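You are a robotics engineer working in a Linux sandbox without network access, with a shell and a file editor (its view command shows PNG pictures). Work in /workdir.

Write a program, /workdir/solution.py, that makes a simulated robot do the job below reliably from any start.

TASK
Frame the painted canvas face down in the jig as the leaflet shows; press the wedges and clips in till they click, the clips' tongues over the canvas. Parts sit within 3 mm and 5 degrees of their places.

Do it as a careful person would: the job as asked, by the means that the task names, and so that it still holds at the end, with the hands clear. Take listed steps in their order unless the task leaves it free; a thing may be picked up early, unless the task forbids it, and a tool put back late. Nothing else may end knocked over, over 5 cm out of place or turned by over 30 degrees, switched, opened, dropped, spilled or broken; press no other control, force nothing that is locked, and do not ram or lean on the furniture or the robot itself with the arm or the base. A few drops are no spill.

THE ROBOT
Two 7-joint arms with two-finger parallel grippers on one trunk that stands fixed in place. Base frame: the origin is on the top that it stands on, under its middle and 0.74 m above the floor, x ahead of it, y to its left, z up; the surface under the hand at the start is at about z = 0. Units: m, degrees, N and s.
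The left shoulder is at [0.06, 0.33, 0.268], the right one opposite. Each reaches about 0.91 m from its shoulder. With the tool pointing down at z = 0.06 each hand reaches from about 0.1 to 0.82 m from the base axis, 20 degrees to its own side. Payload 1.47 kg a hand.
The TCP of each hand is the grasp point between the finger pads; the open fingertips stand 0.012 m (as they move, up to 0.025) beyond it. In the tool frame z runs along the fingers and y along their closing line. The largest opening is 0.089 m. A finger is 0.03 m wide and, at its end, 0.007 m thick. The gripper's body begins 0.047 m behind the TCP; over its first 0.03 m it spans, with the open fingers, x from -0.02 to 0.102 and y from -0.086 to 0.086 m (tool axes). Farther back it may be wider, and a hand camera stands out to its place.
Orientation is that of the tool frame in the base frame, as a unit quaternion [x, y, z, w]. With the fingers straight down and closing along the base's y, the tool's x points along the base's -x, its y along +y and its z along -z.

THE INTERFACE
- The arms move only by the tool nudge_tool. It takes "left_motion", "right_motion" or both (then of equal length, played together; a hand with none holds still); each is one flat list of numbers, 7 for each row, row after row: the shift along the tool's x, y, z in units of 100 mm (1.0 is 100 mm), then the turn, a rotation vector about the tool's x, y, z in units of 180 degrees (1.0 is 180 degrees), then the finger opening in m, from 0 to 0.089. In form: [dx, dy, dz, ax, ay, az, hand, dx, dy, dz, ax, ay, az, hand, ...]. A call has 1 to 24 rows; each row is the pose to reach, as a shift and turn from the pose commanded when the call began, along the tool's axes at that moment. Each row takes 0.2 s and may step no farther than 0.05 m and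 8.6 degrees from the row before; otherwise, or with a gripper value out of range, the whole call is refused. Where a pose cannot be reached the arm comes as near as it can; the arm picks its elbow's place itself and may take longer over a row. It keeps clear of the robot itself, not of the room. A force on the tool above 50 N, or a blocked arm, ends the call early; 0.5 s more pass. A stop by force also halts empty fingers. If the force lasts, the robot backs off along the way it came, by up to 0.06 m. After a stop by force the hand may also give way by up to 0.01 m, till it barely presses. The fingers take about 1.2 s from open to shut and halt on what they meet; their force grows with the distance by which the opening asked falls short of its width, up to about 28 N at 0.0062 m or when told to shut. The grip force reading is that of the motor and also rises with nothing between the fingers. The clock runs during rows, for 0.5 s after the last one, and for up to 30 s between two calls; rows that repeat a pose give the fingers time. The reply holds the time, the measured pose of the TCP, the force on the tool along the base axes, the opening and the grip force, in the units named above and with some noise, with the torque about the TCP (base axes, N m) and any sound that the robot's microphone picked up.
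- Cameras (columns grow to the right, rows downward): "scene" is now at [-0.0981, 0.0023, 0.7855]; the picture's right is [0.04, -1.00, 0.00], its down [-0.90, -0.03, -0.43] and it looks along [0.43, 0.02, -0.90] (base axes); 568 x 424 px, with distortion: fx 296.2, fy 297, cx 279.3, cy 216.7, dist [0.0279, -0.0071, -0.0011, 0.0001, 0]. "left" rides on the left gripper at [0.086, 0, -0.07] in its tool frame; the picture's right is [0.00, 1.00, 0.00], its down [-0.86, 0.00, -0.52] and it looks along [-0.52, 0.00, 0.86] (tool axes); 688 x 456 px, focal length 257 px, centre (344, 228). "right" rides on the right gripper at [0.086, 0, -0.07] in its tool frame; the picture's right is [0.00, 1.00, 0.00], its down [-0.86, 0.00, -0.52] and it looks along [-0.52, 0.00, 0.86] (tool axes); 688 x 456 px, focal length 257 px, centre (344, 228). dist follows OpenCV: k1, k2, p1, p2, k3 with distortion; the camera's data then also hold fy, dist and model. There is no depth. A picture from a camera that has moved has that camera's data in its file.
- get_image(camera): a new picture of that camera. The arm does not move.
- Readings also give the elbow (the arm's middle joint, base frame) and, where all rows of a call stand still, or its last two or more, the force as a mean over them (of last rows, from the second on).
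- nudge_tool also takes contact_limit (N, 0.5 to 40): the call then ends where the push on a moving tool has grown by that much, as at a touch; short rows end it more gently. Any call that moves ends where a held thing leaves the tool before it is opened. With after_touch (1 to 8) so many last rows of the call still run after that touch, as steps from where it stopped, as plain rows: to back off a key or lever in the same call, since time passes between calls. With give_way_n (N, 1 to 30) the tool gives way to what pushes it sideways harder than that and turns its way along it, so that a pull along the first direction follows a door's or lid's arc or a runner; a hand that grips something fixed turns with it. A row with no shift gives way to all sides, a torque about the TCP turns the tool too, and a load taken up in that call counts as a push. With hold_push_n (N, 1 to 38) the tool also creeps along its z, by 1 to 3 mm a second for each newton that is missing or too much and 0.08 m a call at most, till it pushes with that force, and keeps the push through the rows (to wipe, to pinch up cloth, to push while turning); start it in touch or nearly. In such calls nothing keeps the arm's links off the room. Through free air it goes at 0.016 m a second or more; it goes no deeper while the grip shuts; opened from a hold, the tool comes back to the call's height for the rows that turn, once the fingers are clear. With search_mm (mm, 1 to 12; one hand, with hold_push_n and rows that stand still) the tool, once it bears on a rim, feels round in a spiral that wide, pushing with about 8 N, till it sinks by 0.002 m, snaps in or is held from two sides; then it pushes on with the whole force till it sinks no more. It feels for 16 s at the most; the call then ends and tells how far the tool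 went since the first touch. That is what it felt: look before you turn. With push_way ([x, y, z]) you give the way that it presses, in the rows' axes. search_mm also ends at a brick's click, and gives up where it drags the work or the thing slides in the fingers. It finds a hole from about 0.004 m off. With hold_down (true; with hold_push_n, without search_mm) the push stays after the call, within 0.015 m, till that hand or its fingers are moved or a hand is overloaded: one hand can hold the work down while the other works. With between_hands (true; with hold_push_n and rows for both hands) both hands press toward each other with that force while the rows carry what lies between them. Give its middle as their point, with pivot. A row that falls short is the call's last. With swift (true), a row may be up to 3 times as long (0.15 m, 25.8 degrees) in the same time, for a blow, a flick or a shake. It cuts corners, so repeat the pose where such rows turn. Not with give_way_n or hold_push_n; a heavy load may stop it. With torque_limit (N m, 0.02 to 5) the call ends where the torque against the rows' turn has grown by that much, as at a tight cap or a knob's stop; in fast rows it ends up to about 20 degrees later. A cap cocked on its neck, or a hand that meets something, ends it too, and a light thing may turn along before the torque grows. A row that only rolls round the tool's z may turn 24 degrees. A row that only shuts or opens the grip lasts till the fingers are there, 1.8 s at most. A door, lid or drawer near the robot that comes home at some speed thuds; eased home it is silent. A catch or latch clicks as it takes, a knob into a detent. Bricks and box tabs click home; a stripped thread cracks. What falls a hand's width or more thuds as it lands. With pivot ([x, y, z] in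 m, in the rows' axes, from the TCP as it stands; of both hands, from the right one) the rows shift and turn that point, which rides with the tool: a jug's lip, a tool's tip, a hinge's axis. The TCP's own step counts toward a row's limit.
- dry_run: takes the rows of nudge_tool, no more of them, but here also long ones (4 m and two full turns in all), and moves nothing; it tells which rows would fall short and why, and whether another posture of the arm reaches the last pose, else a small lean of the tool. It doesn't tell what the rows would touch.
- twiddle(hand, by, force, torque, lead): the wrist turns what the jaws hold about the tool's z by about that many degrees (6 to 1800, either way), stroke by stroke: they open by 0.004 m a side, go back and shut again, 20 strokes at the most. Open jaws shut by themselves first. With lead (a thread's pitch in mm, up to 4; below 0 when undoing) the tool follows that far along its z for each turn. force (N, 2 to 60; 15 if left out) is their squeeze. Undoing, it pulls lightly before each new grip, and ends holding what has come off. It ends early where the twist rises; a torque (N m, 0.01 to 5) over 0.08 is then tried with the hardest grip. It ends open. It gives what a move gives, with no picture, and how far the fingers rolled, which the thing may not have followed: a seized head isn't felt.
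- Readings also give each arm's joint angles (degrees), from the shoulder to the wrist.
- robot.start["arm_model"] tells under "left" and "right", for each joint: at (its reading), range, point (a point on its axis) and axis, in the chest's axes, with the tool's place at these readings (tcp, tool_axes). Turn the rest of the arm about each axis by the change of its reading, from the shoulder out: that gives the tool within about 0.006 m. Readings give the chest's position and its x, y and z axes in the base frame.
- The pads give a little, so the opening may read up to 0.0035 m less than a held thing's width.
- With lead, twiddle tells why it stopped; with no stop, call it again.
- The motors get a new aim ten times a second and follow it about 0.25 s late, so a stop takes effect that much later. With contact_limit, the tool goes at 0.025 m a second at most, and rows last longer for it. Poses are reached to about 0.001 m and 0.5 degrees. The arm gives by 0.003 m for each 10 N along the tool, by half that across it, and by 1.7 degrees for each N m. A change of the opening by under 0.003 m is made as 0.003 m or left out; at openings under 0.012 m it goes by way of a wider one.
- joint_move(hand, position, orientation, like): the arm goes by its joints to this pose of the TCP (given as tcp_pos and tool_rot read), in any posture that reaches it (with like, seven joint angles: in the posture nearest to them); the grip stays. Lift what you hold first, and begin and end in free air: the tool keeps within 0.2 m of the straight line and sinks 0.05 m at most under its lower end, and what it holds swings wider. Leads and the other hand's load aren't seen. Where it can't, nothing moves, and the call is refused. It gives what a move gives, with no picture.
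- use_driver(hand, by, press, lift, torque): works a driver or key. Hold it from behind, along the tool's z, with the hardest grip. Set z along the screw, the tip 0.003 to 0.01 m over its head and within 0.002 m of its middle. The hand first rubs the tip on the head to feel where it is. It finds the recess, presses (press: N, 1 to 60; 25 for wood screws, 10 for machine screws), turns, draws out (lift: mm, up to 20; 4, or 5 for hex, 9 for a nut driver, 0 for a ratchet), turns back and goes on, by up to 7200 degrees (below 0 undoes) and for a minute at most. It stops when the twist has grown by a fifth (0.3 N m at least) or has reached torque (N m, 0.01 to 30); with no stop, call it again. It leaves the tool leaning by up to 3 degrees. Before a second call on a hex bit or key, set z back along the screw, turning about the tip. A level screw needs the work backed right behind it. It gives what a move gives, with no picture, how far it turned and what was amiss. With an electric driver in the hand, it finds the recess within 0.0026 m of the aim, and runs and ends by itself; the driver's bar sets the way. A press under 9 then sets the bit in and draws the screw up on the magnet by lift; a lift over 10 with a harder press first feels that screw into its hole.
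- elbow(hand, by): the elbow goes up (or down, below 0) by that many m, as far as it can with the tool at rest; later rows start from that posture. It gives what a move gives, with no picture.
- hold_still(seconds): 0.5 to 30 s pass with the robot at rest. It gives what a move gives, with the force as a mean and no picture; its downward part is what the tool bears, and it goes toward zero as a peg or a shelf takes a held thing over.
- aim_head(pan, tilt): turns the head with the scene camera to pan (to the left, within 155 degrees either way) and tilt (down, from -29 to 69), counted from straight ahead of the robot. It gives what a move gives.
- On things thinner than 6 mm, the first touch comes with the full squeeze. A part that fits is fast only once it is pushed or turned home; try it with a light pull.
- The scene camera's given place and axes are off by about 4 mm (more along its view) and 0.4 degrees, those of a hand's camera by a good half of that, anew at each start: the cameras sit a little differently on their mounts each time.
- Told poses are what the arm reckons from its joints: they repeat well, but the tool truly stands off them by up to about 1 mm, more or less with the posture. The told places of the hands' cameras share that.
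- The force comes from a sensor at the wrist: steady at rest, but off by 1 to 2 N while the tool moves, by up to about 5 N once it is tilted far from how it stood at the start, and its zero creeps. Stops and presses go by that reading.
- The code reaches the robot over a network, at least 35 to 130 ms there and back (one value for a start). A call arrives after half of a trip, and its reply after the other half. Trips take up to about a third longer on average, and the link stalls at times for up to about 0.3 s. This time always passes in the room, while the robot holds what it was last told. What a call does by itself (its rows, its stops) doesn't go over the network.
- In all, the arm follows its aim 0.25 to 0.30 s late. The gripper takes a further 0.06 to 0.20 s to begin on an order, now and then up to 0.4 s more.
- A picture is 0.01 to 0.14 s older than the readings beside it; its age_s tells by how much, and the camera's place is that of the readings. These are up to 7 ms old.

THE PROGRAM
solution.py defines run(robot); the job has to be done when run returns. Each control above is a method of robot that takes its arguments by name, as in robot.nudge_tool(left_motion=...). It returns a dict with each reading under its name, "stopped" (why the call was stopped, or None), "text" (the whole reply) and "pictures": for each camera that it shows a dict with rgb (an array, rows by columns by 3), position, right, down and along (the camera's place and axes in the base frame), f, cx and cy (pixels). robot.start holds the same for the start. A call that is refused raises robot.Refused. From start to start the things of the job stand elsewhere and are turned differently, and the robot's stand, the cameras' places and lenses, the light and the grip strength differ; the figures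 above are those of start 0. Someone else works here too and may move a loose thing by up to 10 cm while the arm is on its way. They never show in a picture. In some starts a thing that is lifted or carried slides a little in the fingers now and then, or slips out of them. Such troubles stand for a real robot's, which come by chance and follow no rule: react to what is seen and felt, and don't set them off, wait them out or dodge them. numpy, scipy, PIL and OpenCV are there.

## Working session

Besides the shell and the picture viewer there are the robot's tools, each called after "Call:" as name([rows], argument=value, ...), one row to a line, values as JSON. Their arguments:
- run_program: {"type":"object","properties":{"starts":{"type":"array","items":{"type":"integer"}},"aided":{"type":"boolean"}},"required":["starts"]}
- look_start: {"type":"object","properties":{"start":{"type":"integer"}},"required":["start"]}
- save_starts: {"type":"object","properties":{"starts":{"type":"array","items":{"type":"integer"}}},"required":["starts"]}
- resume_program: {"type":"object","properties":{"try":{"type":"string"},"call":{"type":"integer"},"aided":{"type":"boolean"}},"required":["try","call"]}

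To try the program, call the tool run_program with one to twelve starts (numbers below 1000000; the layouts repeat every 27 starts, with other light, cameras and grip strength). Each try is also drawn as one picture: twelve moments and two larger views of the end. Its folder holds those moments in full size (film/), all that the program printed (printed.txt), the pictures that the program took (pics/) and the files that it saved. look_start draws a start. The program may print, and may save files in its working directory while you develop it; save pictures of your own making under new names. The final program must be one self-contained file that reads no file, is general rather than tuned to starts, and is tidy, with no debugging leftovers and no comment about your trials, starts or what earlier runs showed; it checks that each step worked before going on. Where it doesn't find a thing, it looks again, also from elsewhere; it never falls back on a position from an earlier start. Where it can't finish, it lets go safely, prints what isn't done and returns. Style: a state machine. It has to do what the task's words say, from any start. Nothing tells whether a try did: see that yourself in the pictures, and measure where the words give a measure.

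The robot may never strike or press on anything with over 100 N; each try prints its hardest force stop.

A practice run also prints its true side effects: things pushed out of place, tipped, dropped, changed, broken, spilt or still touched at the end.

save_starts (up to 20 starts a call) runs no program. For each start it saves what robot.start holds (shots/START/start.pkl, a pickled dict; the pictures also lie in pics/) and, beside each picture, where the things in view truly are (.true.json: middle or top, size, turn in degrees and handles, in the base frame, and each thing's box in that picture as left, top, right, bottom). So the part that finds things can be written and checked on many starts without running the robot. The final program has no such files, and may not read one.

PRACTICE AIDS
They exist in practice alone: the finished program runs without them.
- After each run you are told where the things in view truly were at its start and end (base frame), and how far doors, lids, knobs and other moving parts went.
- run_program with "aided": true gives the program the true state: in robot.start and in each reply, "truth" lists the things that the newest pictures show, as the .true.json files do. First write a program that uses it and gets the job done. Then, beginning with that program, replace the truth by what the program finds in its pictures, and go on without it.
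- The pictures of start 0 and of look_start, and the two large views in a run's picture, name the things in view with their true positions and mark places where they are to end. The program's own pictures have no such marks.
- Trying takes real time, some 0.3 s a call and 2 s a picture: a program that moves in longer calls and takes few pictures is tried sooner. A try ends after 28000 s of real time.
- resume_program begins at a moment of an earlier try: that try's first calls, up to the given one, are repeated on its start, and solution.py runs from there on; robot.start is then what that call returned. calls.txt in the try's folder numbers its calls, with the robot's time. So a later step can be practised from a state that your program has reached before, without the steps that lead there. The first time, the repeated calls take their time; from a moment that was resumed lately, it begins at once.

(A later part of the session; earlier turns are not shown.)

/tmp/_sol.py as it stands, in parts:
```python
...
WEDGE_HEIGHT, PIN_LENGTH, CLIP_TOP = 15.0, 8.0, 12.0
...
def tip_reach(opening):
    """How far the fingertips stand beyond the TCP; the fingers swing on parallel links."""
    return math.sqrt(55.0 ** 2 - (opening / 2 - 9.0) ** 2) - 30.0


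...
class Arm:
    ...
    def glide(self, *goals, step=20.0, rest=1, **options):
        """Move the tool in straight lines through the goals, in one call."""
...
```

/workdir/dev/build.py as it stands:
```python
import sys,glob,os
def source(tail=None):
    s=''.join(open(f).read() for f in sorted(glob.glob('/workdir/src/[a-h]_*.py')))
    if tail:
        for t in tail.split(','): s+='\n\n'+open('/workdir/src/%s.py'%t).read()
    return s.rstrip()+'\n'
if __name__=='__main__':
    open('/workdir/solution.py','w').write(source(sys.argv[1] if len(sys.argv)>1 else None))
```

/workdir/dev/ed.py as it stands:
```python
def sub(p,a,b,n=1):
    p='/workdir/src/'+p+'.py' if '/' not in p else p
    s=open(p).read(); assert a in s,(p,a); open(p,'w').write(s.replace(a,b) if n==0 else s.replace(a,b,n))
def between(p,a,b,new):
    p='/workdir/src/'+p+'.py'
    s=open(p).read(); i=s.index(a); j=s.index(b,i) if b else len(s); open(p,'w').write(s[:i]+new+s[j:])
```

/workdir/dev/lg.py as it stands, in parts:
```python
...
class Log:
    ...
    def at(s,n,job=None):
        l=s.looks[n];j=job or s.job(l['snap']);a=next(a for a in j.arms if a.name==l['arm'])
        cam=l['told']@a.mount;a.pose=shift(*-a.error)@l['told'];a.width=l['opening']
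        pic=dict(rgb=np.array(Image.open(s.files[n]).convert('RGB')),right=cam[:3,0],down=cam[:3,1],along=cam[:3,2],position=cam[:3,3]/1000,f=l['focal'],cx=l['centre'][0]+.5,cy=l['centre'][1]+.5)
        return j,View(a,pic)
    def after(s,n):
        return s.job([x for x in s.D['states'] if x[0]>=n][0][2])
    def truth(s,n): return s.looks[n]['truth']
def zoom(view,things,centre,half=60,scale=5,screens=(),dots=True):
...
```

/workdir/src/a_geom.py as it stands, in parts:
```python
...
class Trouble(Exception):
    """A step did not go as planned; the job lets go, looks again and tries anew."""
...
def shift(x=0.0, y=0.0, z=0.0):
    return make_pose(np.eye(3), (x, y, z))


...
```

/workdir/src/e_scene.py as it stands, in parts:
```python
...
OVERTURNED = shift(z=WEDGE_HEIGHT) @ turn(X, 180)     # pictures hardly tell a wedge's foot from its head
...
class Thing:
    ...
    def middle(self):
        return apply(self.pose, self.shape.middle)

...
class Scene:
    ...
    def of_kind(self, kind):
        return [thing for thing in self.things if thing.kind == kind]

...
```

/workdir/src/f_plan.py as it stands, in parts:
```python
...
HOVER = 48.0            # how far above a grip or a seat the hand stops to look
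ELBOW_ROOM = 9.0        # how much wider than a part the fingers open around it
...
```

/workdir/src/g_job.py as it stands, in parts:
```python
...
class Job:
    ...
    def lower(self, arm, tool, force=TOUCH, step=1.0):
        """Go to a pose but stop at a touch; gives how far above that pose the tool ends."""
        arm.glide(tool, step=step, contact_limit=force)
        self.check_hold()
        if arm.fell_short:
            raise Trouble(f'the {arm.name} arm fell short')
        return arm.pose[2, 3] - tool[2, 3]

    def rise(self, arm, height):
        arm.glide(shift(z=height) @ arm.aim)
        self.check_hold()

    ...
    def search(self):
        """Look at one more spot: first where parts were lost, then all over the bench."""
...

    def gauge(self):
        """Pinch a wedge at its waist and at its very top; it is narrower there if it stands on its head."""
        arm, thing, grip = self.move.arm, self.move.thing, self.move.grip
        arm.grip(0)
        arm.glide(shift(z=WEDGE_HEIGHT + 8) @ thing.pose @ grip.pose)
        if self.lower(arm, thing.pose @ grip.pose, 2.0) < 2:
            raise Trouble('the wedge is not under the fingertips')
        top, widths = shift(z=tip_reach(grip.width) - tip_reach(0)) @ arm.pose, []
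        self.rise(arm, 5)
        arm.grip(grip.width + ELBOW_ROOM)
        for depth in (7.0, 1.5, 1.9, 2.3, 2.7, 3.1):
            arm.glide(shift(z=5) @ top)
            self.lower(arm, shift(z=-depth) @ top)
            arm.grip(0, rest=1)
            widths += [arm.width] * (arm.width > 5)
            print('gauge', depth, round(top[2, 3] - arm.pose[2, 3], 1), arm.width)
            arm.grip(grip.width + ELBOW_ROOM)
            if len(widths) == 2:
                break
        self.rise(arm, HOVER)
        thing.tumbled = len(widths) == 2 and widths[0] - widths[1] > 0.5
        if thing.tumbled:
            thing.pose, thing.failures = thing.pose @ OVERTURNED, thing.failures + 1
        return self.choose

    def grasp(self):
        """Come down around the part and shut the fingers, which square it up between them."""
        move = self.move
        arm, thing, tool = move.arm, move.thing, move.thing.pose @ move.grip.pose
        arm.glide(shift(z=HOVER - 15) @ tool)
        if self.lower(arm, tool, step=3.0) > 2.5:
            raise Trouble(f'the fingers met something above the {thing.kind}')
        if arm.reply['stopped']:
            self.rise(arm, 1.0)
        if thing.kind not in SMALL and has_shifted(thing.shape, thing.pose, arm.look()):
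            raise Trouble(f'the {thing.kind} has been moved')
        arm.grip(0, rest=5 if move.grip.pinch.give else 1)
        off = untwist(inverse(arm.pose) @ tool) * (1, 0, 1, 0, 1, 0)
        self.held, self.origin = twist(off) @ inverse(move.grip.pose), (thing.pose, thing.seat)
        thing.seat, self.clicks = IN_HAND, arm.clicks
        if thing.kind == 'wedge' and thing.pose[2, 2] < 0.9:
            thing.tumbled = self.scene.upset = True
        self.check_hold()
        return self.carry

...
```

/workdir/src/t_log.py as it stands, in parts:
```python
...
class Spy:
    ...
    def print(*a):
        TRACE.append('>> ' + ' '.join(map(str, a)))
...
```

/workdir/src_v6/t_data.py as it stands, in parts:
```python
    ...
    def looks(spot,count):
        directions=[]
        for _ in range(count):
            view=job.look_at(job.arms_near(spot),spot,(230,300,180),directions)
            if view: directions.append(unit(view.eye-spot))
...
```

Call:
resume_program(try="039_start18", call=196)

```text
start 18: the program ran to its end; ended at 644 s after 152 calls; force stops 0; side effects: none; picture: runs/046_start18/film.png
truly, at the start (base frame, m): frame molding middle [0.274, 0.095, 0.009], turned -176.0 degrees; frame molding middle [0.315, 0.158, 0.009], turned 180.0 degrees; frame molding middle [0.357, -0.289, 0.009], turned 1.0 degrees; frame molding middle [0.278, -0.383, 0.009], turned -2.0 degrees; painted canvas middle [0.374, -0.545, 0.013], turned -81.0 degrees; corner wedge middle [0.177, 0.151, 0.008], turned 78.0 degrees; canvas clip middle [0.133, 0.232, 0.008], turned -104.0 degrees; corner wedge middle [0.304, 0.257, 0.008], turned 43.0 degrees; canvas clip middle [0.094, 0.155, 0.008], turned 168.0 degrees; corner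 wedge middle [0.549, 0.122, 0.008], turned -62.0 degrees; canvas clip middle [0.301, 0.381, 0.008], turned -38.0 degrees; corner wedge middle [0.331, 0.21, 0.008], turned -83.0 degrees; canvas clip middle [0.576, 0.214, 0.008], turned 64.0 degrees; framing leaflet middle [0.606, -0.165, 0.133], turned -91.0 degrees; clip block middle [0.35, 0.32, 0.007], turned -90.0 degrees
truly, at the end (base frame, m): frame molding middle [0.305, -0.012, 0.021], turned -180.0 degrees; frame molding middle [0.394, -0.1, 0.021], turned 90.0 degrees; frame molding middle [0.305, -0.189, 0.021], turned 0.0 degrees; frame molding middle [0.216, -0.101, 0.021], turned -90.0 degrees; painted canvas middle [0.374, -0.545, 0.013], turned -81.0 degrees; corner wedge middle [0.216, -0.012, 0.027], turned -180.0 degrees; canvas clip middle [0.133, 0.232, 0.008], turned -104.0 degrees; corner wedge middle [0.394, -0.189, 0.027], turned 91.0 degrees; canvas clip middle [0.094, 0.155, 0.008], turned 168.0 degrees; corner wedge middle [0.216, -0.19, 0.027], turned -90.0 degrees; canvas clip middle [0.301, 0.381, 0.008], turned -38.0 degrees; corner wedge middle [0.394, -0.011, 0.027], turned -90.0 degrees; canvas clip middle [0.576, 0.214, 0.008], turned 64.0 degrees; felt pad middle [0.374, -0.545, 0.002], turned -81.0 degrees; framing leaflet middle [0.606, -0.165, 0.133], turned -91.0 degrees
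Trouble: the wedge is not in the fingers
calls 348 looks 13 cpu 31 troubles 3
```

```bash
cd /workdir/dev; ./ts.sh '046*'; grep -E "^>> (gauge|24|32|38)" ../runs/046_start18/trace.txt | cut -c4-40 | head -30 | tr '\n' ';'
```

```text
046_start18  |196 we(443,-186)>mat r22 c3.4 |199 we(441,-188)>mat l24 c3.4 |215 we(301,79)>mat r12 c0.0 |251 we(548,123)>mat l22 c1.0 |286 we(301,80)>we0 r12 c0.9 N32 N38 |312 we(549,122)>we3 l22 c2.0 |316 we(584,205)>mat l22 c8.7 !wedge is not in the fingers |325 we(539,124)>we3 l22 c2.0 
gauge 7.0 6.5 11.9;gauge 1.5 0.4 0.0;gauge 1.9 0.5 0.0;gauge 2.3 0.5 0.0;gauge 2.7 0.6 0.0;gauge 3.1 0.5 0.0;gauge 7.0 7.1 22.1;gauge 1.5 0.5 0.0;gauge 1.9 0.5 0.0;gauge 2.3 0.3 0.0;gauge 2.7 0.3 0.0;gauge 3.1 0.1 0.0;24.0 -0.2 [-10.2  -3.7  24. ] 0;32.0 -0.2 [-12.2  -3.4  32.1] 0;38.0 -0.3 [-14.6  -4.3  37.5] 0;24.0 -0.1 [-2.1 10.  22.7] 1;
```

```bash
cd /workdir/dev; grep -A24 "== gauge" ../runs/046_start18/trace.txt | head -25 | cut -c1-120
```

```text
== gauge @221 cpu4
222 t406 nudge r  p[300.8  80.3  73.6] F[-0.2  0.2  0.6] w0.0  
223 t408 nudge r  p[300.   81.1  48.9] F[0.  0.1 0.6] w0.0  
224 t411 nudge r cont=2.0 p[300.5  81.8  38.7] F[-0.7  0.2  1.2] w0.0 TOUCH 
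225 t412 nudge r  p[300.4  81.5  43.9] F[-0.5  0.3  0.3] w0.0  
226 t413 nudge r  p[300.5  81.5  43.8] F[-0.6 -0.1  0.6] w20.8  
227 t414 nudge r  p[300.5  81.5  43.8] F[-0.5  0.   0.4] w20.8  
228 t418 nudge r cont=3.0 p[300.8  81.4  32.8] F[-0.6  0.1  0.6] w20.8  
229 t419 nudge r  p[300.8  81.4  32.8] F[-0.7  0.2  0.9] w11.9  
>> gauge 7.0 6.5 11.9
230 t420 nudge r  p[300.8  81.4  32.7] F[-0.6  0.1  0.9] w20.8  
231 t421 nudge r  p[300.5  81.2  44. ] F[-0.4  0.4  0.6] w20.8  
232 t424 nudge r cont=3.0 p[301.  82.  38.] F[-0.4  0.4  0.8] w20.8  
233 t425 nudge r  p[300.9  82.2  38.9] F[-0.3  0.4  2.7] w0.0 stopped in row 1 (right hand): the held thing left the too
>> gauge 1.5 0.4 0.0
234 t426 nudge r  p[300.9  82.2  38.8] F[-0.5  0.1  0.6] w20.8  
235 t427 nudge r  p[300.7  82.   45.1] F[-0.5  0.5  0.6] w20.8  
236 t429 nudge r cont=3.0 p[301.1  82.3  38.2] F[-0.2  0.2  0.6] w20.8  
237 t431 nudge r  p[301.1  82.4  38.8] F[-0.4  0.5  2. ] w0.0  
>> gauge 1.9 0.5 0.0
238 t432 nudge r  p[301.   81.9  38.6] F[-0.7  0.3  0.4] w20.8  
239 t434 nudge r  p[299.9  82.2  43.9] F[-0.4  0.2  0.8] w20.8  
240 t436 nudge r cont=3.0 p[300.1  81.3  36.7] F[-0.3  0.2  0.7] w20.8  
241 t438 nudge r  p[300.5  82.1  38.8] F[-0.4  0.   1.4] w0.0 stopped in row 2 (right hand): the held thing left the too
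>> gauge 2.3 0.5 0.0
```

```bash
cd /workdir/dev; python3 - <<'E'
from ed import *
between('g_job',"    def gauge(self):","    def grasp(self):",'''    def gauge(self):
        """Feel which end of a wedge is up: nearly shut fingers sink deeper over its bevelled foot."""
        arm, thing, grip = self.move.arm, self.move.thing, self.move.grip
        tool, heights = thing.pose @ grip.pose, []
        arm.glide(shift(z=20) @ tool)
        self.lower(arm, tool, step=3.0)
        arm.grip(0, rest=1)         # this centres the wedge between the fingers
        width = arm.width
        arm.grip(grip.width + ELBOW_ROOM)
        for opening in (0, width - 0.7, width - 1.2, width - 1.7, width - 2.2):
            arm.glide(shift(z=WEDGE_HEIGHT) @ tool)
            arm.grip(opening+6, rest=1)
            arm.grip(opening, rest=1)
            heights.append(self.lower(arm, tool, 2.0) - tip_reach(opening))
            print('gauge', round(width - arm.width, 1), round(heights[0] - heights[-1], 1))
        self.rise(arm, HOVER)
        thing.tumbled = False
        return self.choose

''')
sub('g_job',"""            arm.grip(opening+6, rest=1)
""","""            arm.grip(grip.width + 9, rest=1)
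""")
E
cat > ../src/t_y.py <<'E'
def STOP(job,name):
    job.scene.things=[t for t in job.scene.things if t.middle[0]>-30]
    if not job.scene.upset:
        job.scene.upset=True;job.count=0
        for t in job.scene.of_kind('wedge'): t.tumbled=t.loose
    job.count+=name=='gauge'
    if name=='choose' and not any(t.tumbled for t in job.scene.things):
        for t in job.scene.of_kind('wedge'): t.tumbled=t.loose
        job.planner.banned+=[job.site]
    return job.troubles>6 or job.sweeps>1 or job.plans>30 or job.count>6
RESUMES=[('039_start18',196,'choose')]
E
python3 build.py t_log,t_y
```

```text
(no output)
```

Call:
resume_program(try="039_start18", call=196)

```text
start 18: the program ran to its end; ended at 884 s after 286 calls; force stops 0; side effects: none; picture: runs/047_start18/film.png
truly, at the start (base frame, m): frame molding middle [0.274, 0.095, 0.009], turned -176.0 degrees; frame molding middle [0.315, 0.158, 0.009], turned 180.0 degrees; frame molding middle [0.357, -0.289, 0.009], turned 1.0 degrees; frame molding middle [0.278, -0.383, 0.009], turned -2.0 degrees; painted canvas middle [0.374, -0.545, 0.013], turned -81.0 degrees; corner wedge middle [0.177, 0.151, 0.008], turned 78.0 degrees; canvas clip middle [0.133, 0.232, 0.008], turned -104.0 degrees; corner wedge middle [0.304, 0.257, 0.008], turned 43.0 degrees; canvas clip middle [0.094, 0.155, 0.008], turned 168.0 degrees; corner wedge middle [0.549, 0.122, 0.008], turned -62.0 degrees; canvas clip middle [0.301, 0.381, 0.008], turned -38.0 degrees; corner wedge middle [0.331, 0.21, 0.008], turned -83.0 degrees; canvas clip middle [0.576, 0.214, 0.008], turned 64.0 degrees; framing leaflet middle [0.606, -0.165, 0.133], turned -91.0 degrees; clip block middle [0.35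, 0.32, 0.007], turned -90.0 degrees
truly, at the end (base frame, m): frame molding middle [0.306, -0.012, 0.021], turned -180.0 degrees; frame molding middle [0.394, -0.1, 0.021], turned 90.0 degrees; frame molding middle [0.306, -0.189, 0.021], turned 0.0 degrees; frame molding middle [0.217, -0.101, 0.021], turned -90.0 degrees; painted canvas middle [0.306, -0.101, 0.028], turned 0.0 degrees; corner wedge middle [0.217, -0.012, 0.027], turned -180.0 degrees; canvas clip middle [0.306, -0.018, 0.031], turned -180.0 degrees; canvas clip middle [0.094, 0.155, 0.008], turned 168.0 degrees; canvas clip middle [0.224, -0.101, 0.031], turned -90.0 degrees; corner wedge middle [0.394, -0.011, 0.027], turned -90.0 degrees; canvas clip middle [0.301, 0.1, 0.008], turned 50.0 degrees; clip block middle [0.35, 0.32, 0.007], turned -90.0 degrees; framing leaflet middle [0.606, -0.165, 0.133], turned -91.0 degrees

calls 482 looks 36 cpu 56 troubles 2
```

```bash
cd /workdir/dev; grep -E "^(>> (gauge|Trou)|== approach)" ../runs/047_start18/trace.txt | sed 's/== approach.*wedge/\n/;s/>> gauge//' | cut -c1-70 | head -70 | tr '\n' ';' | sed 's/;;/\n/g'
```

```text
; [ 443. -186.    7.]->[300.  80.] right w22 cost3.4
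 [ 441. -188.    7.]->[300.  80.] left w24 cost3.4
 [300.  79.   8.]->[300.  79.] right w12 cost0.0; 11.9 0.0; 0.7 2.8; 0.7 2.5; 2.0 2.0; 2.0 1.6
 [548. 123.   7.]->[548. 123.] left w22 cost1.0; 22.1 0.0; 1.0 1.1; 1.3 1.1; 2.0 0.3; 2.0 0.6
', 0) right w12 cost0.9
', 3) left w22 cost2.0;== approach @326 cpu26 canvas [ 374. -546.   13.]->('canvas', 0) right;== approach @344 cpu30 clip [134. 232.   8.]->[302.  90.] left w36 cos;== approach @360 cpu34 clip [301. 100.   8.]->('block', 1) right w36 c;== approach @380 cpu36 clip [334. 319.  16.]->('clip', 2) left w16 cos;== approach @404 cpu41 clip [302. 380.   8.]->[290.  98.] left w36 cos;== approach @418 cpu44 clip [300.  99.   8.]->('block', 1) right w36 c;== approach @437 cpu45 clip [334. 319.  16.]->('clip', 3) left w16 cos;== approach @461 cpu50 clip [576. 214.   8.]->[310. 102.] left w35 cos;== approach @476 cpu52 clip [301. 100.   8.]->[290.  98.] right w36 co;== approach @482 cpu56 clip [301. 100.   8.]->[370. 102.] right w25 co;
```

```bash
cd /workdir/dev; sed -n '/== approach @461/,$p' ../runs/047_start18/trace.txt | grep -E "^(>>|==)" | cut -c1-130; python3 - <<'E'
from lg import *
L=Log('047_start18');ns=[n for n in L.looks if n>460];print(ns)
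ims=[]
for n in ns[:8]:
    k=L.after(n);j,v=L.at(n,k);th=[t for t in k.scene.of_kind('clip') if not t.framed];t=min(th,key=lambda t:np.linalg.norm(t.middle-v.eye));print(n,t.middle.round(),t.pose[2,:3].round(2),round(t.score,2));ims.append(zoom(v,[t],t.middle,60,3))
cv2.imwrite('/tmp/a.png',np.concatenate(ims,axis=1))
E
```

```text
== approach @461 cpu50 clip [576. 214.   8.]->[310. 102.] left w35 cost4.0
== grasp @465 cpu51
== carry @468 cpu51
== sight @470 cpu51
>> held clip [0. 0. 0. 0. 0. 0.] 1.0 err [0.49 0.04 0.49]
== set_down @471 cpu51
== release @473 cpu51
== check @475 cpu51
>> put True [-0.89 -0.    0.36 -0.    0.95 -0.  ] 0.76
== choose @476 cpu51
== approach @476 cpu52 clip [301. 100.   8.]->[290.  98.] right w36 cost8.2
== choose @482 cpu53
== approach @482 cpu56 clip [301. 100.   8.]->[370. 102.] right w25 cost5.4
[465, 471, 476, 482]
465 [576. 214.   8.] [-0. -1. -0.] 0.84
471 [299. 100.  56.] [ 0.   -1.   -0.01] 0.84
476 [301. 100.   8.] [ 0. -1. -0.] 0.76
482 [301. 100.   8.] [-0. -1. -0.] 0.88
```

View /tmp/a.png

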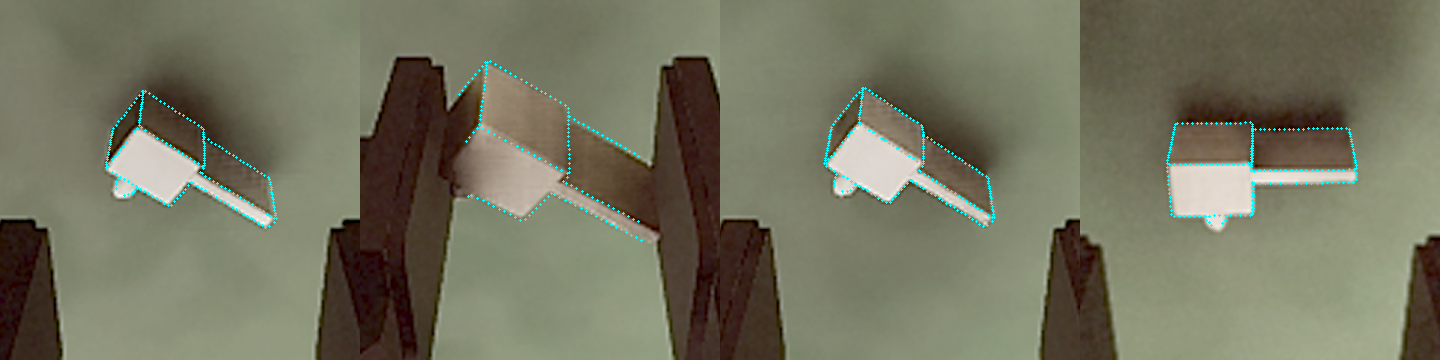

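```bash
cd /workdir/dev; python3 - <<'E'
from ed import *
between('g_job',"    def gauge(self):","    def grasp(self):",'''    def gauge(self):
        """Feel which end of a wedge is up: fingers a little too narrow for it sink deeper over its bevelled foot."""
        arm, thing, grip = self.move.arm, self.move.thing, self.move.grip
        tool, heights = thing.pose @ grip.pose, []
        arm.glide(shift(z=20) @ tool)
        self.lower(arm, tool, step=3.0)
        width = arm.grip(0, rest=1)[arm.name + '_grip_width'] * 1000
        if abs(width - grip.width) > 2:
            arm.grip(grip.width + ELBOW_ROOM)
            raise Trouble('the wedge is not between the fingers')
        for opening in (0, width - 0.9, width - 0.9):
            arm.grip(grip.width + ELBOW_ROOM)
            arm.glide(shift(z=WEDGE_HEIGHT) @ tool)
            arm.grip(opening, rest=1)
            heights.append(self.lower(arm, tool, 2.0) - tip_reach(opening) - 0.7 * (width - arm.width) * (opening > 0))
        self.rise(arm, HOVER)
        print('gauge', arm.name, round(width), round(width - arm.width, 1), heights[0] - np.array(heights[1:]))
        thing.tumbled = heights[0] - np.mean(heights[1:]) > 2.5
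        if thing.tumbled:
            thing.pose, thing.failures = thing.pose @ OVERTURNED, thing.failures + 1
        return self.choose

''')
sub('g_job',"""        width = arm.grip(0, rest=1)[arm.name + '_grip_width'] * 1000
""","""        arm.grip(0, rest=1)
        width = arm.width
""")
sub('g_job',"""        for opening in (0, width - 0.9, width - 0.9):
            arm.grip(grip.width + ELBOW_ROOM)
            arm.glide(shift(z=WEDGE_HEIGHT) @ tool)
""","""        arm.grip(grip.width + ELBOW_ROOM)
        for opening in (0, width - 0.9, width - 0.9):
            arm.glide(shift(z=WEDGE_HEIGHT) @ tool)
""")
E
cat > ../src/t_y.py <<'E'
def STOP(job,name):
    job.scene.things=[t for t in job.scene.things if t.middle[0]>-30]
    if not job.scene.upset: job.scene.upset=True;job.count=0
    job.count+=name=='gauge'
    if name=='choose':
        ws=sorted([t for t in job.scene.of_kind('wedge') if t.loose],key=lambda t:t.middle[0])
        for k,t in enumerate(ws):
            t.tumbled=k==job.count%2;t.failures=0
            if t.pose[2,2]<-.9: t.pose=t.pose@OVERTURNED
        if name=='choose' and job.count in(2,3,6,7) and job.site: job.planner.banned+=[job.site]
    return job.troubles>6 or job.sweeps>1 or job.plans>30 or job.count>10 or name=='feel'
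RESUMES=[('039_start18',196,'choose')]
E
python3 build.py t_log,t_y
```

```text
(no output)
```

Call:
resume_program(try="039_start18", call=196)

```text
start 18: the program ran to its end; ended at 729 s after 237 calls; force stops 0; side effects: none; picture: runs/048_start18/film.png
truly, at the start (base frame, m): frame molding middle [0.274, 0.095, 0.009], turned -176.0 degrees; frame molding middle [0.315, 0.158, 0.009], turned 180.0 degrees; frame molding middle [0.357, -0.289, 0.009], turned 1.0 degrees; frame molding middle [0.278, -0.383, 0.009], turned -2.0 degrees; painted canvas middle [0.374, -0.545, 0.013], turned -81.0 degrees; corner wedge middle [0.177, 0.151, 0.008], turned 78.0 degrees; canvas clip middle [0.133, 0.232, 0.008], turned -104.0 degrees; corner wedge middle [0.304, 0.257, 0.008], turned 43.0 degrees; canvas clip middle [0.094, 0.155, 0.008], turned 168.0 degrees; corner wedge middle [0.549, 0.122, 0.008], turned -62.0 degrees; canvas clip middle [0.301, 0.381, 0.008], turned -38.0 degrees; corner wedge middle [0.331, 0.21, 0.008], turned -83.0 degrees; canvas clip middle [0.576, 0.214, 0.008], turned 64.0 degrees; framing leaflet middle [0.606, -0.165, 0.133], turned -91.0 degrees; clip block middle [0.35, 0.32, 0.007], turned -90.0 degrees
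truly, at the end (base frame, m): frame molding middle [0.305, -0.011, 0.021], turned 180.0 degrees; frame molding middle [0.394, -0.1, 0.021], turned 90.0 degrees; frame molding middle [0.306, -0.189, 0.021], turned 0.0 degrees; frame molding middle [0.217, -0.099, 0.021], turned -90.0 degrees; painted canvas middle [0.374, -0.545, 0.013], turned -81.0 degrees; corner wedge middle [0.216, -0.011, 0.027], turned 180.0 degrees; canvas clip middle [0.133, 0.232, 0.008], turned -104.0 degrees; corner wedge middle [0.303, 0.08, 0.008], turned 136.0 degrees; canvas clip middle [0.094, 0.155, 0.008], turned 168.0 degrees; corner wedge middle [0.241, 0.08, 0.008], turned -108.0 degrees; canvas clip middle [0.301, 0.381, 0.008], turned -38.0 degrees; corner wedge middle [0.394, -0.011, 0.027], turned -90.0 degrees; canvas clip middle [0.576, 0.214, 0.008], turned 64.0 degrees; clip block middle [0.35, 0.32, 0.007], turned -90.0 degrees; felt pad middle [0.374, -0.545, 0.002], turned -81.0 degrees; framing leaflet middle [0.606, -0.165, 0.133], turned -91.0 degrees

calls 433 looks 22 cpu 15 troubles 2
```

```bash
cd /workdir/dev; grep -E "^(>> (gauge|Trou)|== approach)" ../runs/048_start18/trace.txt | sed 's/== approach.*wedge/\n/;s/>> gauge//' | cut -c1-70 | head -50 | tr '\n' ';' | sed 's/;;/\n/g'
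```

```text
; [ 443. -186.    7.]->[300.  80.] right w22 cost3.4
 [ 441. -188.    7.]->[300.  80.] left w24 cost3.4
 [300.  79.   8.]->[300.  79.] right w12 cost0.0; right 12 1.0 [3.22 3.52]
 [548. 123.   7.]->[548. 123.] left w22 cost1.0; left 22 1.3 [1.72 1.63]
 [300.  80.   7.]->[300.  80.] right w12 cost0.0; right 12 1.0 [3.32 3.32]
 [549. 122.   8.]->[549. 122.] right w22 cost1.0; right 22 1.3 [2.02 2.02]
 [300.  80.   8.]->[300.  80.] right w12 cost0.0; right 12 1.0 [2.82 2.93]
 [550. 122.   8.]->[550. 122.] right w22 cost1.0; right 22 1.3 [1.93 1.72]
 [300.  77.   8.]->[300.  77.] right w12 cost0.0; right 12 1.0 [3.22 3.32]
 [549. 121.   8.]->[360.  80.] left w24 cost3.4
 [360.  80.   8.]->[360.  80.] right w12 cost0.0
 [359.  79.   8.]->[240.  80.] right w18 cost5.2
 [299.  77.   8.]->[299.  77.] left w12 cost0.0; left 12 0.3 [3.34 3.24]
 [241.  79.   8.]->[241.  79.] left w12 cost0.0; left 12 1.0 [1.63 1.72]
 [303.  78.   8.]->[303.  78.] left w12 cost0.0; left 12 1.0 [3.52 3.42]
 [241.  80.   8.]->[241.  80.] left w12 cost0.0;
```

```bash
cd /workdir/dev; python3 - <<'E'
from ed import *
sub('g_job',"np.mean(heights[1:]) > 2.5","np.mean(heights[1:]) > 2.45")
E
python3 build.py t_log,t_x
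```

```text
(no output)
```

Call:
run_program(starts=[3,6,7,8,10,12], aided=true)

```text
start 3: the program ran to its end; ended at 939 s after 517 calls; force stops 0; side effects: none; picture: runs/049_start3/film.png
truly, at the start (base frame, m): 
truly, at the end (base frame, m): frame molding middle [0.306, 0.289, 0.021], turned 180.0 degrees; frame molding middle [0.217, 0.201, 0.021], turned -90.0 degrees; frame molding middle [0.306, 0.112, 0.021], turned 0.0 degrees; frame molding middle [0.394, 0.2, 0.021], turned 90.0 degrees; painted canvas middle [0.306, 0.199, 0.028], turned -90.0 degrees; corner wedge middle [0.394, 0.289, 0.027], turned -90.0 degrees; canvas clip middle [0.306, 0.282, 0.031], turned 180.0 degrees; corner wedge middle [0.395, 0.111, 0.027], turned 180.0 degrees; canvas clip middle [0.224, 0.201, 0.031], turned -90.0 degrees; corner wedge middle [0.217, 0.289, 0.027], turned -1.0 degrees; canvas clip middle [0.387, 0.2, 0.031], turned 90.0 degrees; corner wedge middle [0.216, 0.112, 0.027], turned -90.0 degrees; canvas clip middle [0.306, 0.118, 0.031], turned -1.0 degrees; clip block middle [0.348, 0.617, 0.007], turned -89.0 degrees

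calls 517 looks 89 cpu 95 troubles 0

start 6: the program ran to its end; ended at 942 s after 522 calls; force stops 0; side effects: none; picture: runs/049_start6/film.png
truly, at the start (base frame, m): 
truly, at the end (base frame, m): frame molding middle [0.306, -0.012, 0.021], turned 180.0 degrees; frame molding middle [0.217, -0.1, 0.021], turned -90.0 degrees; frame molding middle [0.305, -0.189, 0.021], turned 0.0 degrees; frame molding middle [0.394, -0.1, 0.021], turned 90.0 degrees; painted canvas middle [0.304, -0.1, 0.028], turned -90.0 degrees; corner wedge middle [0.216, -0.189, 0.027], turned 90.0 degrees; canvas clip middle [0.387, -0.1, 0.031], turned 90.0 degrees; corner wedge middle [0.217, -0.011, 0.027], turned 0.0 degrees; canvas clip middle [0.223, -0.1, 0.031], turned -90.0 degrees; corner wedge middle [0.394, -0.189, 0.027], turned 0.0 degrees; canvas clip middle [0.306, -0.018, 0.031], turned -179.0 degrees; corner wedge middle [0.394, -0.011, 0.027], turned 90.0 degrees; canvas clip middle [0.305, -0.182, 0.031], turned 0.0 degrees; felt pad middle [0.225, -0.548, 0.002], turned -86.0 degrees; blue watercolor pan middle [0.335, 0.908, 0.008], turned -84.0 degrees; clip block middle [0.35, 0.32, 0.007], turned -90.0 degrees
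Trouble: the wedge is not in the fingers
Trouble: the wedge is not in the fingers
calls 522 looks 86 cpu 93 troubles 2

start 7: the program ran to its end; ended at 853 s after 466 calls; force stops 0; side effects: none; picture: runs/049_start7/film.png
truly, at the start (base frame, m): 
truly, at the end (base frame, m): frame molding middle [0.394, -0.101, 0.021], turned 90.0 degrees; frame molding middle [0.217, -0.101, 0.021], turned -90.0 degrees; frame molding middle [0.305, -0.189, 0.021], turned 0.0 degrees; frame molding middle [0.306, -0.012, 0.021], turned -180.0 degrees; painted canvas middle [0.306, -0.1, 0.028], turned 0.0 degrees; corner wedge middle [0.217, -0.012, 0.027], turned -180.0 degrees; canvas clip middle [0.305, -0.182, 0.031], turned 0.0 degrees; corner wedge middle [0.394, -0.012, 0.027], turned -89.0 degrees; canvas clip middle [0.224, -0.1, 0.031], turned -90.0 degrees; corner wedge middle [0.394, -0.189, 0.027], turned 180.0 degrees; canvas clip middle [0.306, -0.019, 0.031], turned 180.0 degrees; corner wedge middle [0.217, -0.19, 0.027], turned 91.0 degrees; canvas clip middle [0.387, -0.101, 0.031], turned 90.0 degrees; felt pad middle [0.211, -0.526, 0.002], turned -59.0 degrees; clip block middle [0.345, 0.317, 0.007], turned -90.0 degrees
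Trouble: the clip is not in the fingers
calls 466 looks 78 cpu 89 troubles 1

start 8: the program ran to its end; ended at 900 s after 485 calls; force stops 0; side effects: none; picture: runs/049_start8/film.png
truly, at the start (base frame, m): 
truly, at the end (base frame, m): frame molding middle [0.306, -0.112, 0.021], turned -180.0 degrees; frame molding middle [0.306, -0.289, 0.021], turned 0.0 degrees; frame molding middle [0.217, -0.201, 0.021], turned -90.0 degrees; frame molding middle [0.394, -0.201, 0.021], turned 90.0 degrees; painted canvas middle [0.305, -0.201, 0.028], turned -90.0 degrees; corner wedge middle [0.217, -0.112, 0.027], turned 0.0 degrees; canvas clip middle [0.306, -0.282, 0.031], turned 0.0 degrees; corner wedge middle [0.217, -0.29, 0.027], turned 90.0 degrees; canvas clip middle [0.306, -0.119, 0.031], turned -180.0 degrees; corner wedge middle [0.394, -0.112, 0.027], turned -90.0 degrees; canvas clip middle [0.223, -0.201, 0.031], turned -90.0 degrees; corner wedge middle [0.395, -0.289, 0.027], turned 180.0 degrees; canvas clip middle [0.387, -0.201, 0.031], turned 90.0 degrees; felt pad middle [0.345, -0.639, 0.002], turned -105.0 degrees; blue watercolor pan middle [0.335, 0.808, 0.008], turned -84.0 degrees; brush rest middle [0.415, 0.85, 0.007], turned -90.0 degrees
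Trouble: the moulding does not sit in its place
calls 485 looks 86 cpu 87 troubles 1

start 10: the program ran to its end; ended at 878 s after 462 calls; force stops 0; side effects: none; picture: runs/049_start10/film.png
truly, at the start (base frame, m): 
truly, at the end (base frame, m): frame molding middle [0.306, 0.088, 0.021], turned -180.0 degrees; frame molding middle [0.217, 0.0, 0.021], turned -90.0 degrees; frame molding middle [0.305, -0.089, 0.021], turned 0.0 degrees; frame molding middle [0.394, -0.001, 0.021], turned 90.0 degrees; painted canvas middle [0.305, -0.001, 0.028], turned -90.0 degrees; corner wedge middle [0.217, 0.088, 0.027], turned 0.0 degrees; canvas clip middle [0.224, -0.001, 0.031], turned -90.0 degrees; corner wedge middle [0.394, -0.089, 0.027], turned 180.0 degrees; canvas clip middle [0.306, 0.081, 0.031], turned -180.0 degrees; corner wedge middle [0.394, 0.088, 0.027], turned -90.0 degrees; canvas clip middle [0.387, -0.001, 0.031], turned 90.0 degrees; corner wedge middle [0.217, -0.089, 0.027], turned -92.0 degrees; canvas clip middle [0.305, -0.082, 0.031], turned 0.0 degrees; clip block middle [0.35, 0.42, 0.007], turned -90.0 degrees; felt pad middle [0.447, -0.423, 0.002], turned -99.0 degrees

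calls 462 looks 78 cpu 111 troubles 0

start 12: the program ran to its end; ended at 781 s after 433 calls; force stops 0; side effects: none; picture: runs/049_start12/film.png
truly, at the start (base frame, m): 
truly, at the end (base frame, m): frame molding middle [0.217, -0.001, 0.021], turned -90.0 degrees; frame molding middle [0.305, 0.088, 0.021], turned 180.0 degrees; frame molding middle [0.305, -0.089, 0.021], turned 0.0 degrees; frame molding middle [0.394, -0.001, 0.021], turned 90.0 degrees; painted canvas middle [0.305, -0.001, 0.028], turned 0.0 degrees; corner wedge middle [0.394, 0.088, 0.027], turned 91.0 degrees; canvas clip middle [0.305, 0.081, 0.031], turned 180.0 degrees; corner wedge middle [0.216, 0.088, 0.027], turned 180.0 degrees; canvas clip middle [0.387, -0.001, 0.031], turned 91.0 degrees; corner wedge middle [0.394, -0.089, 0.027], turned 0.0 degrees; canvas clip middle [0.223, -0.001, 0.031], turned -91.0 degrees; corner wedge middle [0.216, -0.09, 0.027], turned -90.0 degrees; canvas clip middle [0.305, -0.082, 0.031], turned -1.0 degrees; clip block middle [0.35, 0.419, 0.007], turned -90.0 degrees; felt pad middle [0.342, -0.414, 0.002], turned -70.0 degrees
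Trouble: the fingers met something above the moulding
calls 433 looks 72 cpu 69 troubles 1
```

```bash
cd /workdir/dev; ./ts.sh '049*'
```

```text
049_start10  |47 mo(318,186)>mo2 r c0.0 |64 mo(355,-171)>mo0 l c0.1 |84 mo(278,-273)>mo1 l c0.1 |101 mo(580,227)>mo3 l c0.3 |120 we(149,151)>we2 r22 c1.9 |145 we(120,247)>mat l12 c11.4 |150 we(118,249)>mat l12 c11.4 |165 we(320,180)>we0 r12 c0.9 |189 we(45,232)>mat l24 c12.0 |194 we(33,164)>mat l12 c9.0 |216 we(321,-181)>we3 l12 c0.9 |238 we(447,103)>mat l22 c3.4 |253 we(316,-178)>we1 l12 c0.9 |275 ca(446,-423)>ca0 r c0.1 |292 cl(296,512)>bl0 l36 c5.4 |312 cl(263,425)>cl3 l16 c1.1 |334 cl(341,299)>bl0 l36 c5.4 |352 cl(278,429)>cl0 l16 c1.3 |375 cl(362,495)>bl0 l36 c5.5 |394 cl(278,430)>cl1 l16 c1.5 |417 cl(338,360)>bl0 l36 c5.6 |435 cl(262,426)>cl2 l16 c1.4 
049_start12  |48 mo(366,-192)>mo0 r c0.0 |65 mo(345,193)>mo3 l c0.1 |83 mo(345,263)>mo2 r c0.1 !fingers met something above the moulding |93 mo(242,-255)>mo1 l c1.0 |113 mo(279,262)>mo2 r c0.1 |133 we(523,303)>we0 l12 c1.0 |158 we(556,474)>we1 l12 c1.0 |182 we(347,358)>we3 l12 c1.2 |204 we(72,113)>we2 r22 c4.8 |229 ca(341,-415)>ca0 r c0.1 |244 cl(469,95)>bl0 r36 c5.1 |262 cl(281,419)>cl2 l16 c1.5 |286 cl(293,508)>bl0 l36 c5.3 |304 cl(263,424)>cl3 l16 c1.1 |326 cl(408,331)>bl0 l36 c7.3 |345 cl(263,426)>cl0 l16 c1.3 |367 cl(456,340)>mat l36 c11.7 |383 cl(120,-0)>bl2 r36 c5.9 |404 cl(386,419)>cl1 l16 c0.3 
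049_start3  |46 mo(236,17)>mo0 l c0.0 |66 mo(221,-75)>mo1 r c0.2 |85 mo(296,405)>mo2 l c1.8 |104 mo(272,478)>mo3 l c5.8 |127 we(446,403)>we0 l12 c1.0 |149 we(175,646)>we1 l12 c1.0 |172 we(458,298)>we3 l12 c1.5 |194 we(187,569)>we2 l22 c6.3 |216 ca(292,-242)>ca0 r c0.2 |232 cl(563,517)>bl0 l36 c4.0 |252 cl(275,625)>cl0 l16 c0.3 |275 cl(149,235)>mat l36 c14.5 |278 cl(95,220)>mat r36 c17.0 |296 cl(340,1)>bl0 l36 c4.2 |302 cl(340,2)>mat r36 c8.2 |319 cl(300,0)>bl0 l36 c4.5 |341 cl(265,625)>cl1 l16 c0.3 |364 cl(330,345)>mat l36 c3.5 |379 cl(360,0)>bl0 l36 c5.0 |382 cl(360,-0)>mat l25 c5.5 |396 cl(299,-0)>bl0 l36 c5.0 |414 cl(275,626)>cl2 l16 c1.1 |437 cl(77,464)>mat l20 c8.2 |452 cl(360,-0)>bl0 l36 c6.0 |455 cl(361,0)>mat l25 c5.8 |469 cl(258,-0)>bl0 l36 c6.5 |487 cl(265,625)>cl3 l16 c2.0 
049_start6  |46 mo(321,70)>mo2 l c0.0 |65 mo(360,-390)>mo1 r c0.3 |84 mo(271,-292)>mo0 l c0.6 |103 mo(161,159)>mo3 r c2.1 |123 we(372,379)>we1 l12 c1.0 !wedge is not in the fingers |134 we(436,407)>we1 l12 c1.0 S1 |159 we(120,-85)>we2 r12 c1.9 t1 |190 we(103,-24)>we0 r22 c4.3 t1 |220 we(145,289)>mat l22 c11.9 !wedge is not in the fingers S1 |234 we(178,236)>mat r15 c13.0 |251 we(302,79)>mat l22 c7.7 |269 we(304,84)>mat r12 c0.0 |288 we(304,84)>we3 l22 c2.0 |313 ca(229,-545)>ca0 r c0.2 t1 |334 cl(370,184)>bl0 l36 c5.5 |353 cl(282,326)>cl3 l16 c1.5 |375 cl(565,331)>bl0 l36 c5.6 |394 cl(281,325)>cl2 r16 c1.4 |418 cl(480,211)>bl0 l36 c5.8 |438 cl(282,325)>cl0 l16 c1.6 |460 cl(203,342)>mat l36 c14.3 |475 cl(300,100)>bl0 l36 c5.6 |494 cl(268,330)>cl1 r16 c1.6 
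049_start7  |47 mo(518,261)>mo1 l c0.1 |66 mo(261,-274)>mo0 l c0.6 |83 mo(119,11)>mo3 l c2.3 |100 mo(255,-351)>mo2 r c2.3 |119 we(369,69)>we2 l12 c0.9 |143 we(389,137)>we1 l12 c1.0 |165 we(206,289)>we3 l22 c7.8 |189 we(77,187)>mat r12 c9.7 |208 we(141,-39)>we0 r12 c1.0 |231 ca(211,-525)>ca0 r c0.2 |246 cl(325,240)>bl0 r36 c5.2 |266 cl(278,323)>cl2 r16 c1.4 !clip is not in the fingers |278 cl(296,133)>bl1 r36 c4.6 |296 cl(329,319)>cl2 l16 c0.5 |320 cl(456,96)>bl0 l36 c5.5 |338 cl(275,323)>cl3 l16 c1.6 |360 cl(284,174)>bl0 l36 c6.0 |378 cl(275,322)>cl0 r16 c1.7 |403 cl(206,70)>mat r36 c13.4 |418 cl(120,-40)>bl1 r36 c9.2 |437 cl(329,318)>cl1 l16 c0.7 
049_start8  |47 mo(249,-13)>mo1 r c0.0 S1 |54 mo(200,-28)>mo1 l c0.1 !moulding does not sit in its place S1 |82 mo(305,-114)>mo1 l c0.0 |99 mo(364,-487)>mo0 r c0.1 t1 |124 mo(315,58)>mo3 l c0.4 |143 mo(280,-373)>mat r c9.2 |160 mo(120,-560)>mo2 r c4.0 |180 we(433,11)>we1 l12 c0.9 |204 we(230,114)>we0 r12 c0.9 |229 we(429,281)>we3 l12 c1.8 |253 we(87,-37)>we2 l22 c8.6 |277 ca(346,-637)>ca0 r c0.1 |292 cl(543,129)>bl0 l36 c4.1 |311 cl(283,221)>cl1 r16 c0.1 |335 cl(528,241)>bl0 l36 c4.3 |354 cl(267,229)>cl0 r16 c0.2 |378 cl(243,284)>bl0 l36 c6.2 |396 cl(282,226)>cl3 l16 c1.1 |419 cl(84,183)>mat r20 c7.1 |436 cl(301,0)>bl0 l36 c6.1 |457 cl(283,221)>cl2 l16 c1.9 
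```

```bash
cd /workdir/dev; cp -r ../src ../src_v7; sed -n '/== approach @54/,/== approach @82/p' ../runs/049_start8/trace.txt | cut -c1-140; python3 - <<'E'
from lg import *
L=Log('049_start8');ns=[n for n in L.looks if 46<n<90];print(ns,[L.looks[n]['state'] for n in ns])
for n in ns:
    print(n,[(np.round(np.array(t['centre'])*1000,1).tolist(),t['yaw']) for t in L.truth(n) or [] if t['name']=='frame molding' and abs(t['centre'][1]+.07)<.075])
E
```

```text
== approach @54 cpu14 moulding [200. -28.   9.]->('moulding', 1) left w30 cost0.1
55 t104 nudge l  p[299.8 620.  329.9] F[ 0.  -0.3 -0.2] w38.6  
56 t106 joint r  p[ 297.1 -297.9  238.2] F[ 0.3 -0.3  0. ] w38.6  
57 t109 joint r  p[ 300.  -620.5  330. ] F[0.  0.3 0.1] w38.6  
58 t111 joint l  p[307.9 265.9 205.5] F[-0.1 -0.1 -0.1] w38.6  
59 t113 joint l  p[199.8 -25.   80.8] F[-0.1 -0.3 -0.2] w38.6  
60 look left
== grasp @60 cpu15
61 t115 nudge l  p[199.5 -23.9  65.5] F[-0.2 -0.2 -0.1] w38.6  
62 t118 nudge l cont=3.0 p[199.6 -24.   32.7] F[-0.2 -0.3 -0.1] w38.6  
63 look left
64 t120 nudge l  p[199.5 -24.   32.8] F[ 0.1 -0.2  0.2] w30.0  
== carry @64 cpu15
65 t121 nudge l  p[199.5 -23.5  62.7] F[ 0.1 -0.3 -1. ] w30.0  
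66 t122 joint l  p[ 305.4 -108.    92.6] F[ 0.1 -0.2 -0.7] w30.0  
== sight @66 cpu15
67 look left
>> held moulding [-0.33 -0.    0.48 -0.    0.35 -0.  ] 0.63 err [ 0.    0.   -0.06]
== insert @67 cpu16
68 t124 joint l  p[ 304.1 -103.7   72.4] F[-0.2 -0.2 -0.7] w30.0  
69 t126 nudge l cont=3.0 p[ 304.3 -103.4   52.6] F[ 0.  -0.4 -0.6] w30.0  
70 t128 nudge l cont=10 p[ 304.4 -107.3   52.3] F[ 0.1 -0.1 -0.8] w30.0  
71 t130 nudge l cont=6.0 p[ 304.6 -108.1   45. ] F[-0.2  0.   2.5] w30.0  
>> gap moulding ('moulding', 1) 0 0.7 0.0 [-0.2  0.   2.5]
== release @71 cpu16
72 t131 nudge l  p[ 304.5 -107.6   43. ] F[ 0.  -0.3 -0.2] w39.8  
73 t133 nudge l  p[ 304.5 -107.9   91.3] F[ 0.  -0.1 -0.4] w39.8  
== check @73 cpu16
74 look left
>> sits moulding [-0.04  3.1   0.   -0.    0.   -0.13] 3.3 0.9 1.0
>> Trouble: the moulding does not sit in its place
== recover @74 cpu16
75 t134 nudge l  p[ 304.6 -107.7  110. ] F[-0.1 -0.2 -0.2] w39.8  
76 look left
== choose @76 cpu17
== search @76 cpu17
77 t136 joint l  p[ 297.4 -114.1  144.7] F[-0.2 -0.3 -0.3] w39.8  
78 look left
79 t140 joint l  p[ 304.5 -107.4  144. ] F[-0.1 -0.3 -0.3] w39.8  
80 look left
81 t143 joint l  p[ 311.6 -114.4  144. ] F[-0.2 -0.3 -0.1] w39.8  
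82 look left
== choose @82 cpu19
== approach @82 cpu20 moulding [ 305. -114.   20.]->('moulding', 1) left w30 cost0.0
[47, 50, 52, 54, 60, 63, 67, 74, 76, 78, 80, 82, 85, 88] ['calibrate', 'approach', 'search', 'search', 'approach', 'grasp', 'sight', 'check', 'recover', 'search', 'search', 'search', 'approach', 'grasp']
47 []
50 []
52 []
54 []
60 []
63 []
67 []
74 []
76 []
78 []
80 []
82 []
85 []
88 []
```

```bash
cd /workdir/dev; cat > t75.py <<'E'
import glob,re,numpy as np
R=[]
for f in sorted(glob.glob('/workdir/runs/0[34]*/trace.txt')):
    L=open(f).read().split('\n')
    for i,l in enumerate(L):
        if l.startswith('>> gap moulding') and L[i+1].startswith('== release'):
            z=[float(re.search(r'p\[(.*?)\]',x)[1].split()[2]) for x in (L[i-1],L[i+2])]
            s=[x for x in L[i:i+9] if x.startswith('>> sits')]
            if s: R.append((z[0],z[1],'TOUCH' in L[i-1],*map(float,re.search(r'\[(.*?)\]',s[0])[1].split()[:2])))
R=np.array(R);print(len(R))
for lo,hi in((0,43.1),(43.1,43.5),(43.5,44),(44,44.5),(44.5,45.2),(45.2,99)):
    S=R[(R[:,1]>lo)&(R[:,1]<=hi)];print(lo,hi,len(S),'touch',S[:,2].sum(),np.sort(S[:,4]).round(1))
E
python3 t75.py; grep -h "^>> sits canvas" ../runs/049*/trace.txt | head -8
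```

```text
64
0 43.1 1 touch 0.0 [3.1]
43.1 43.5 2 touch 0.0 [0.2 0.6]
43.5 44 4 touch 0.0 [-0.1  0.   0.1  0.3]
44 44.5 10 touch 0.0 [-0.1 -0.1 -0.  -0.  -0.  -0.   0.   0.1  0.1  0.5]
44.5 45.2 14 touch 0.0 [-0.1 -0.  -0.  -0.  -0.  -0.   0.   0.   0.   0.   0.1  0.2  0.3  0.8]
45.2 99 33 touch 4.0 [-0.1 -0.1 -0.  -0.  -0.  -0.  -0.   0.   0.   0.   0.   0.   0.   0.
  0.   0.   0.   0.   0.   0.   0.   0.1  0.1  0.1  0.1  0.1  0.1  0.1
  0.1  0.1  0.1  0.2  0.2]
>> sits canvas [ 0.38 -0.36 -0.   -0.   -0.   -0.46] 1.4 0.69 0.91
>> sits canvas [-0.3   1.41 -0.    0.    0.   -0.05] 1.5 0.81 0.88
>> sits canvas [ 0.56  0.2  -0.    0.   -0.   -0.2 ] 0.9 0.66 0.9
>> sits canvas [-0.31  0.7  -0.    0.    0.   -0.01] 0.8 0.83 0.93
>> sits canvas [ 0.9  -0.28  0.    0.   -0.    0.02] 1.0 0.6 0.9
>> sits canvas [ 0.13 -0.29 -0.   -0.   -0.    0.06] 0.4 0.82 0.92
>> sits canvas [ 0.53  0.35 -0.   -0.   -0.    0.05] 0.7 0.64 0.87
>> sits canvas [-1.06  0.71 -0.   -0.   -0.    0.08] 1.4 0.78 0.93
```

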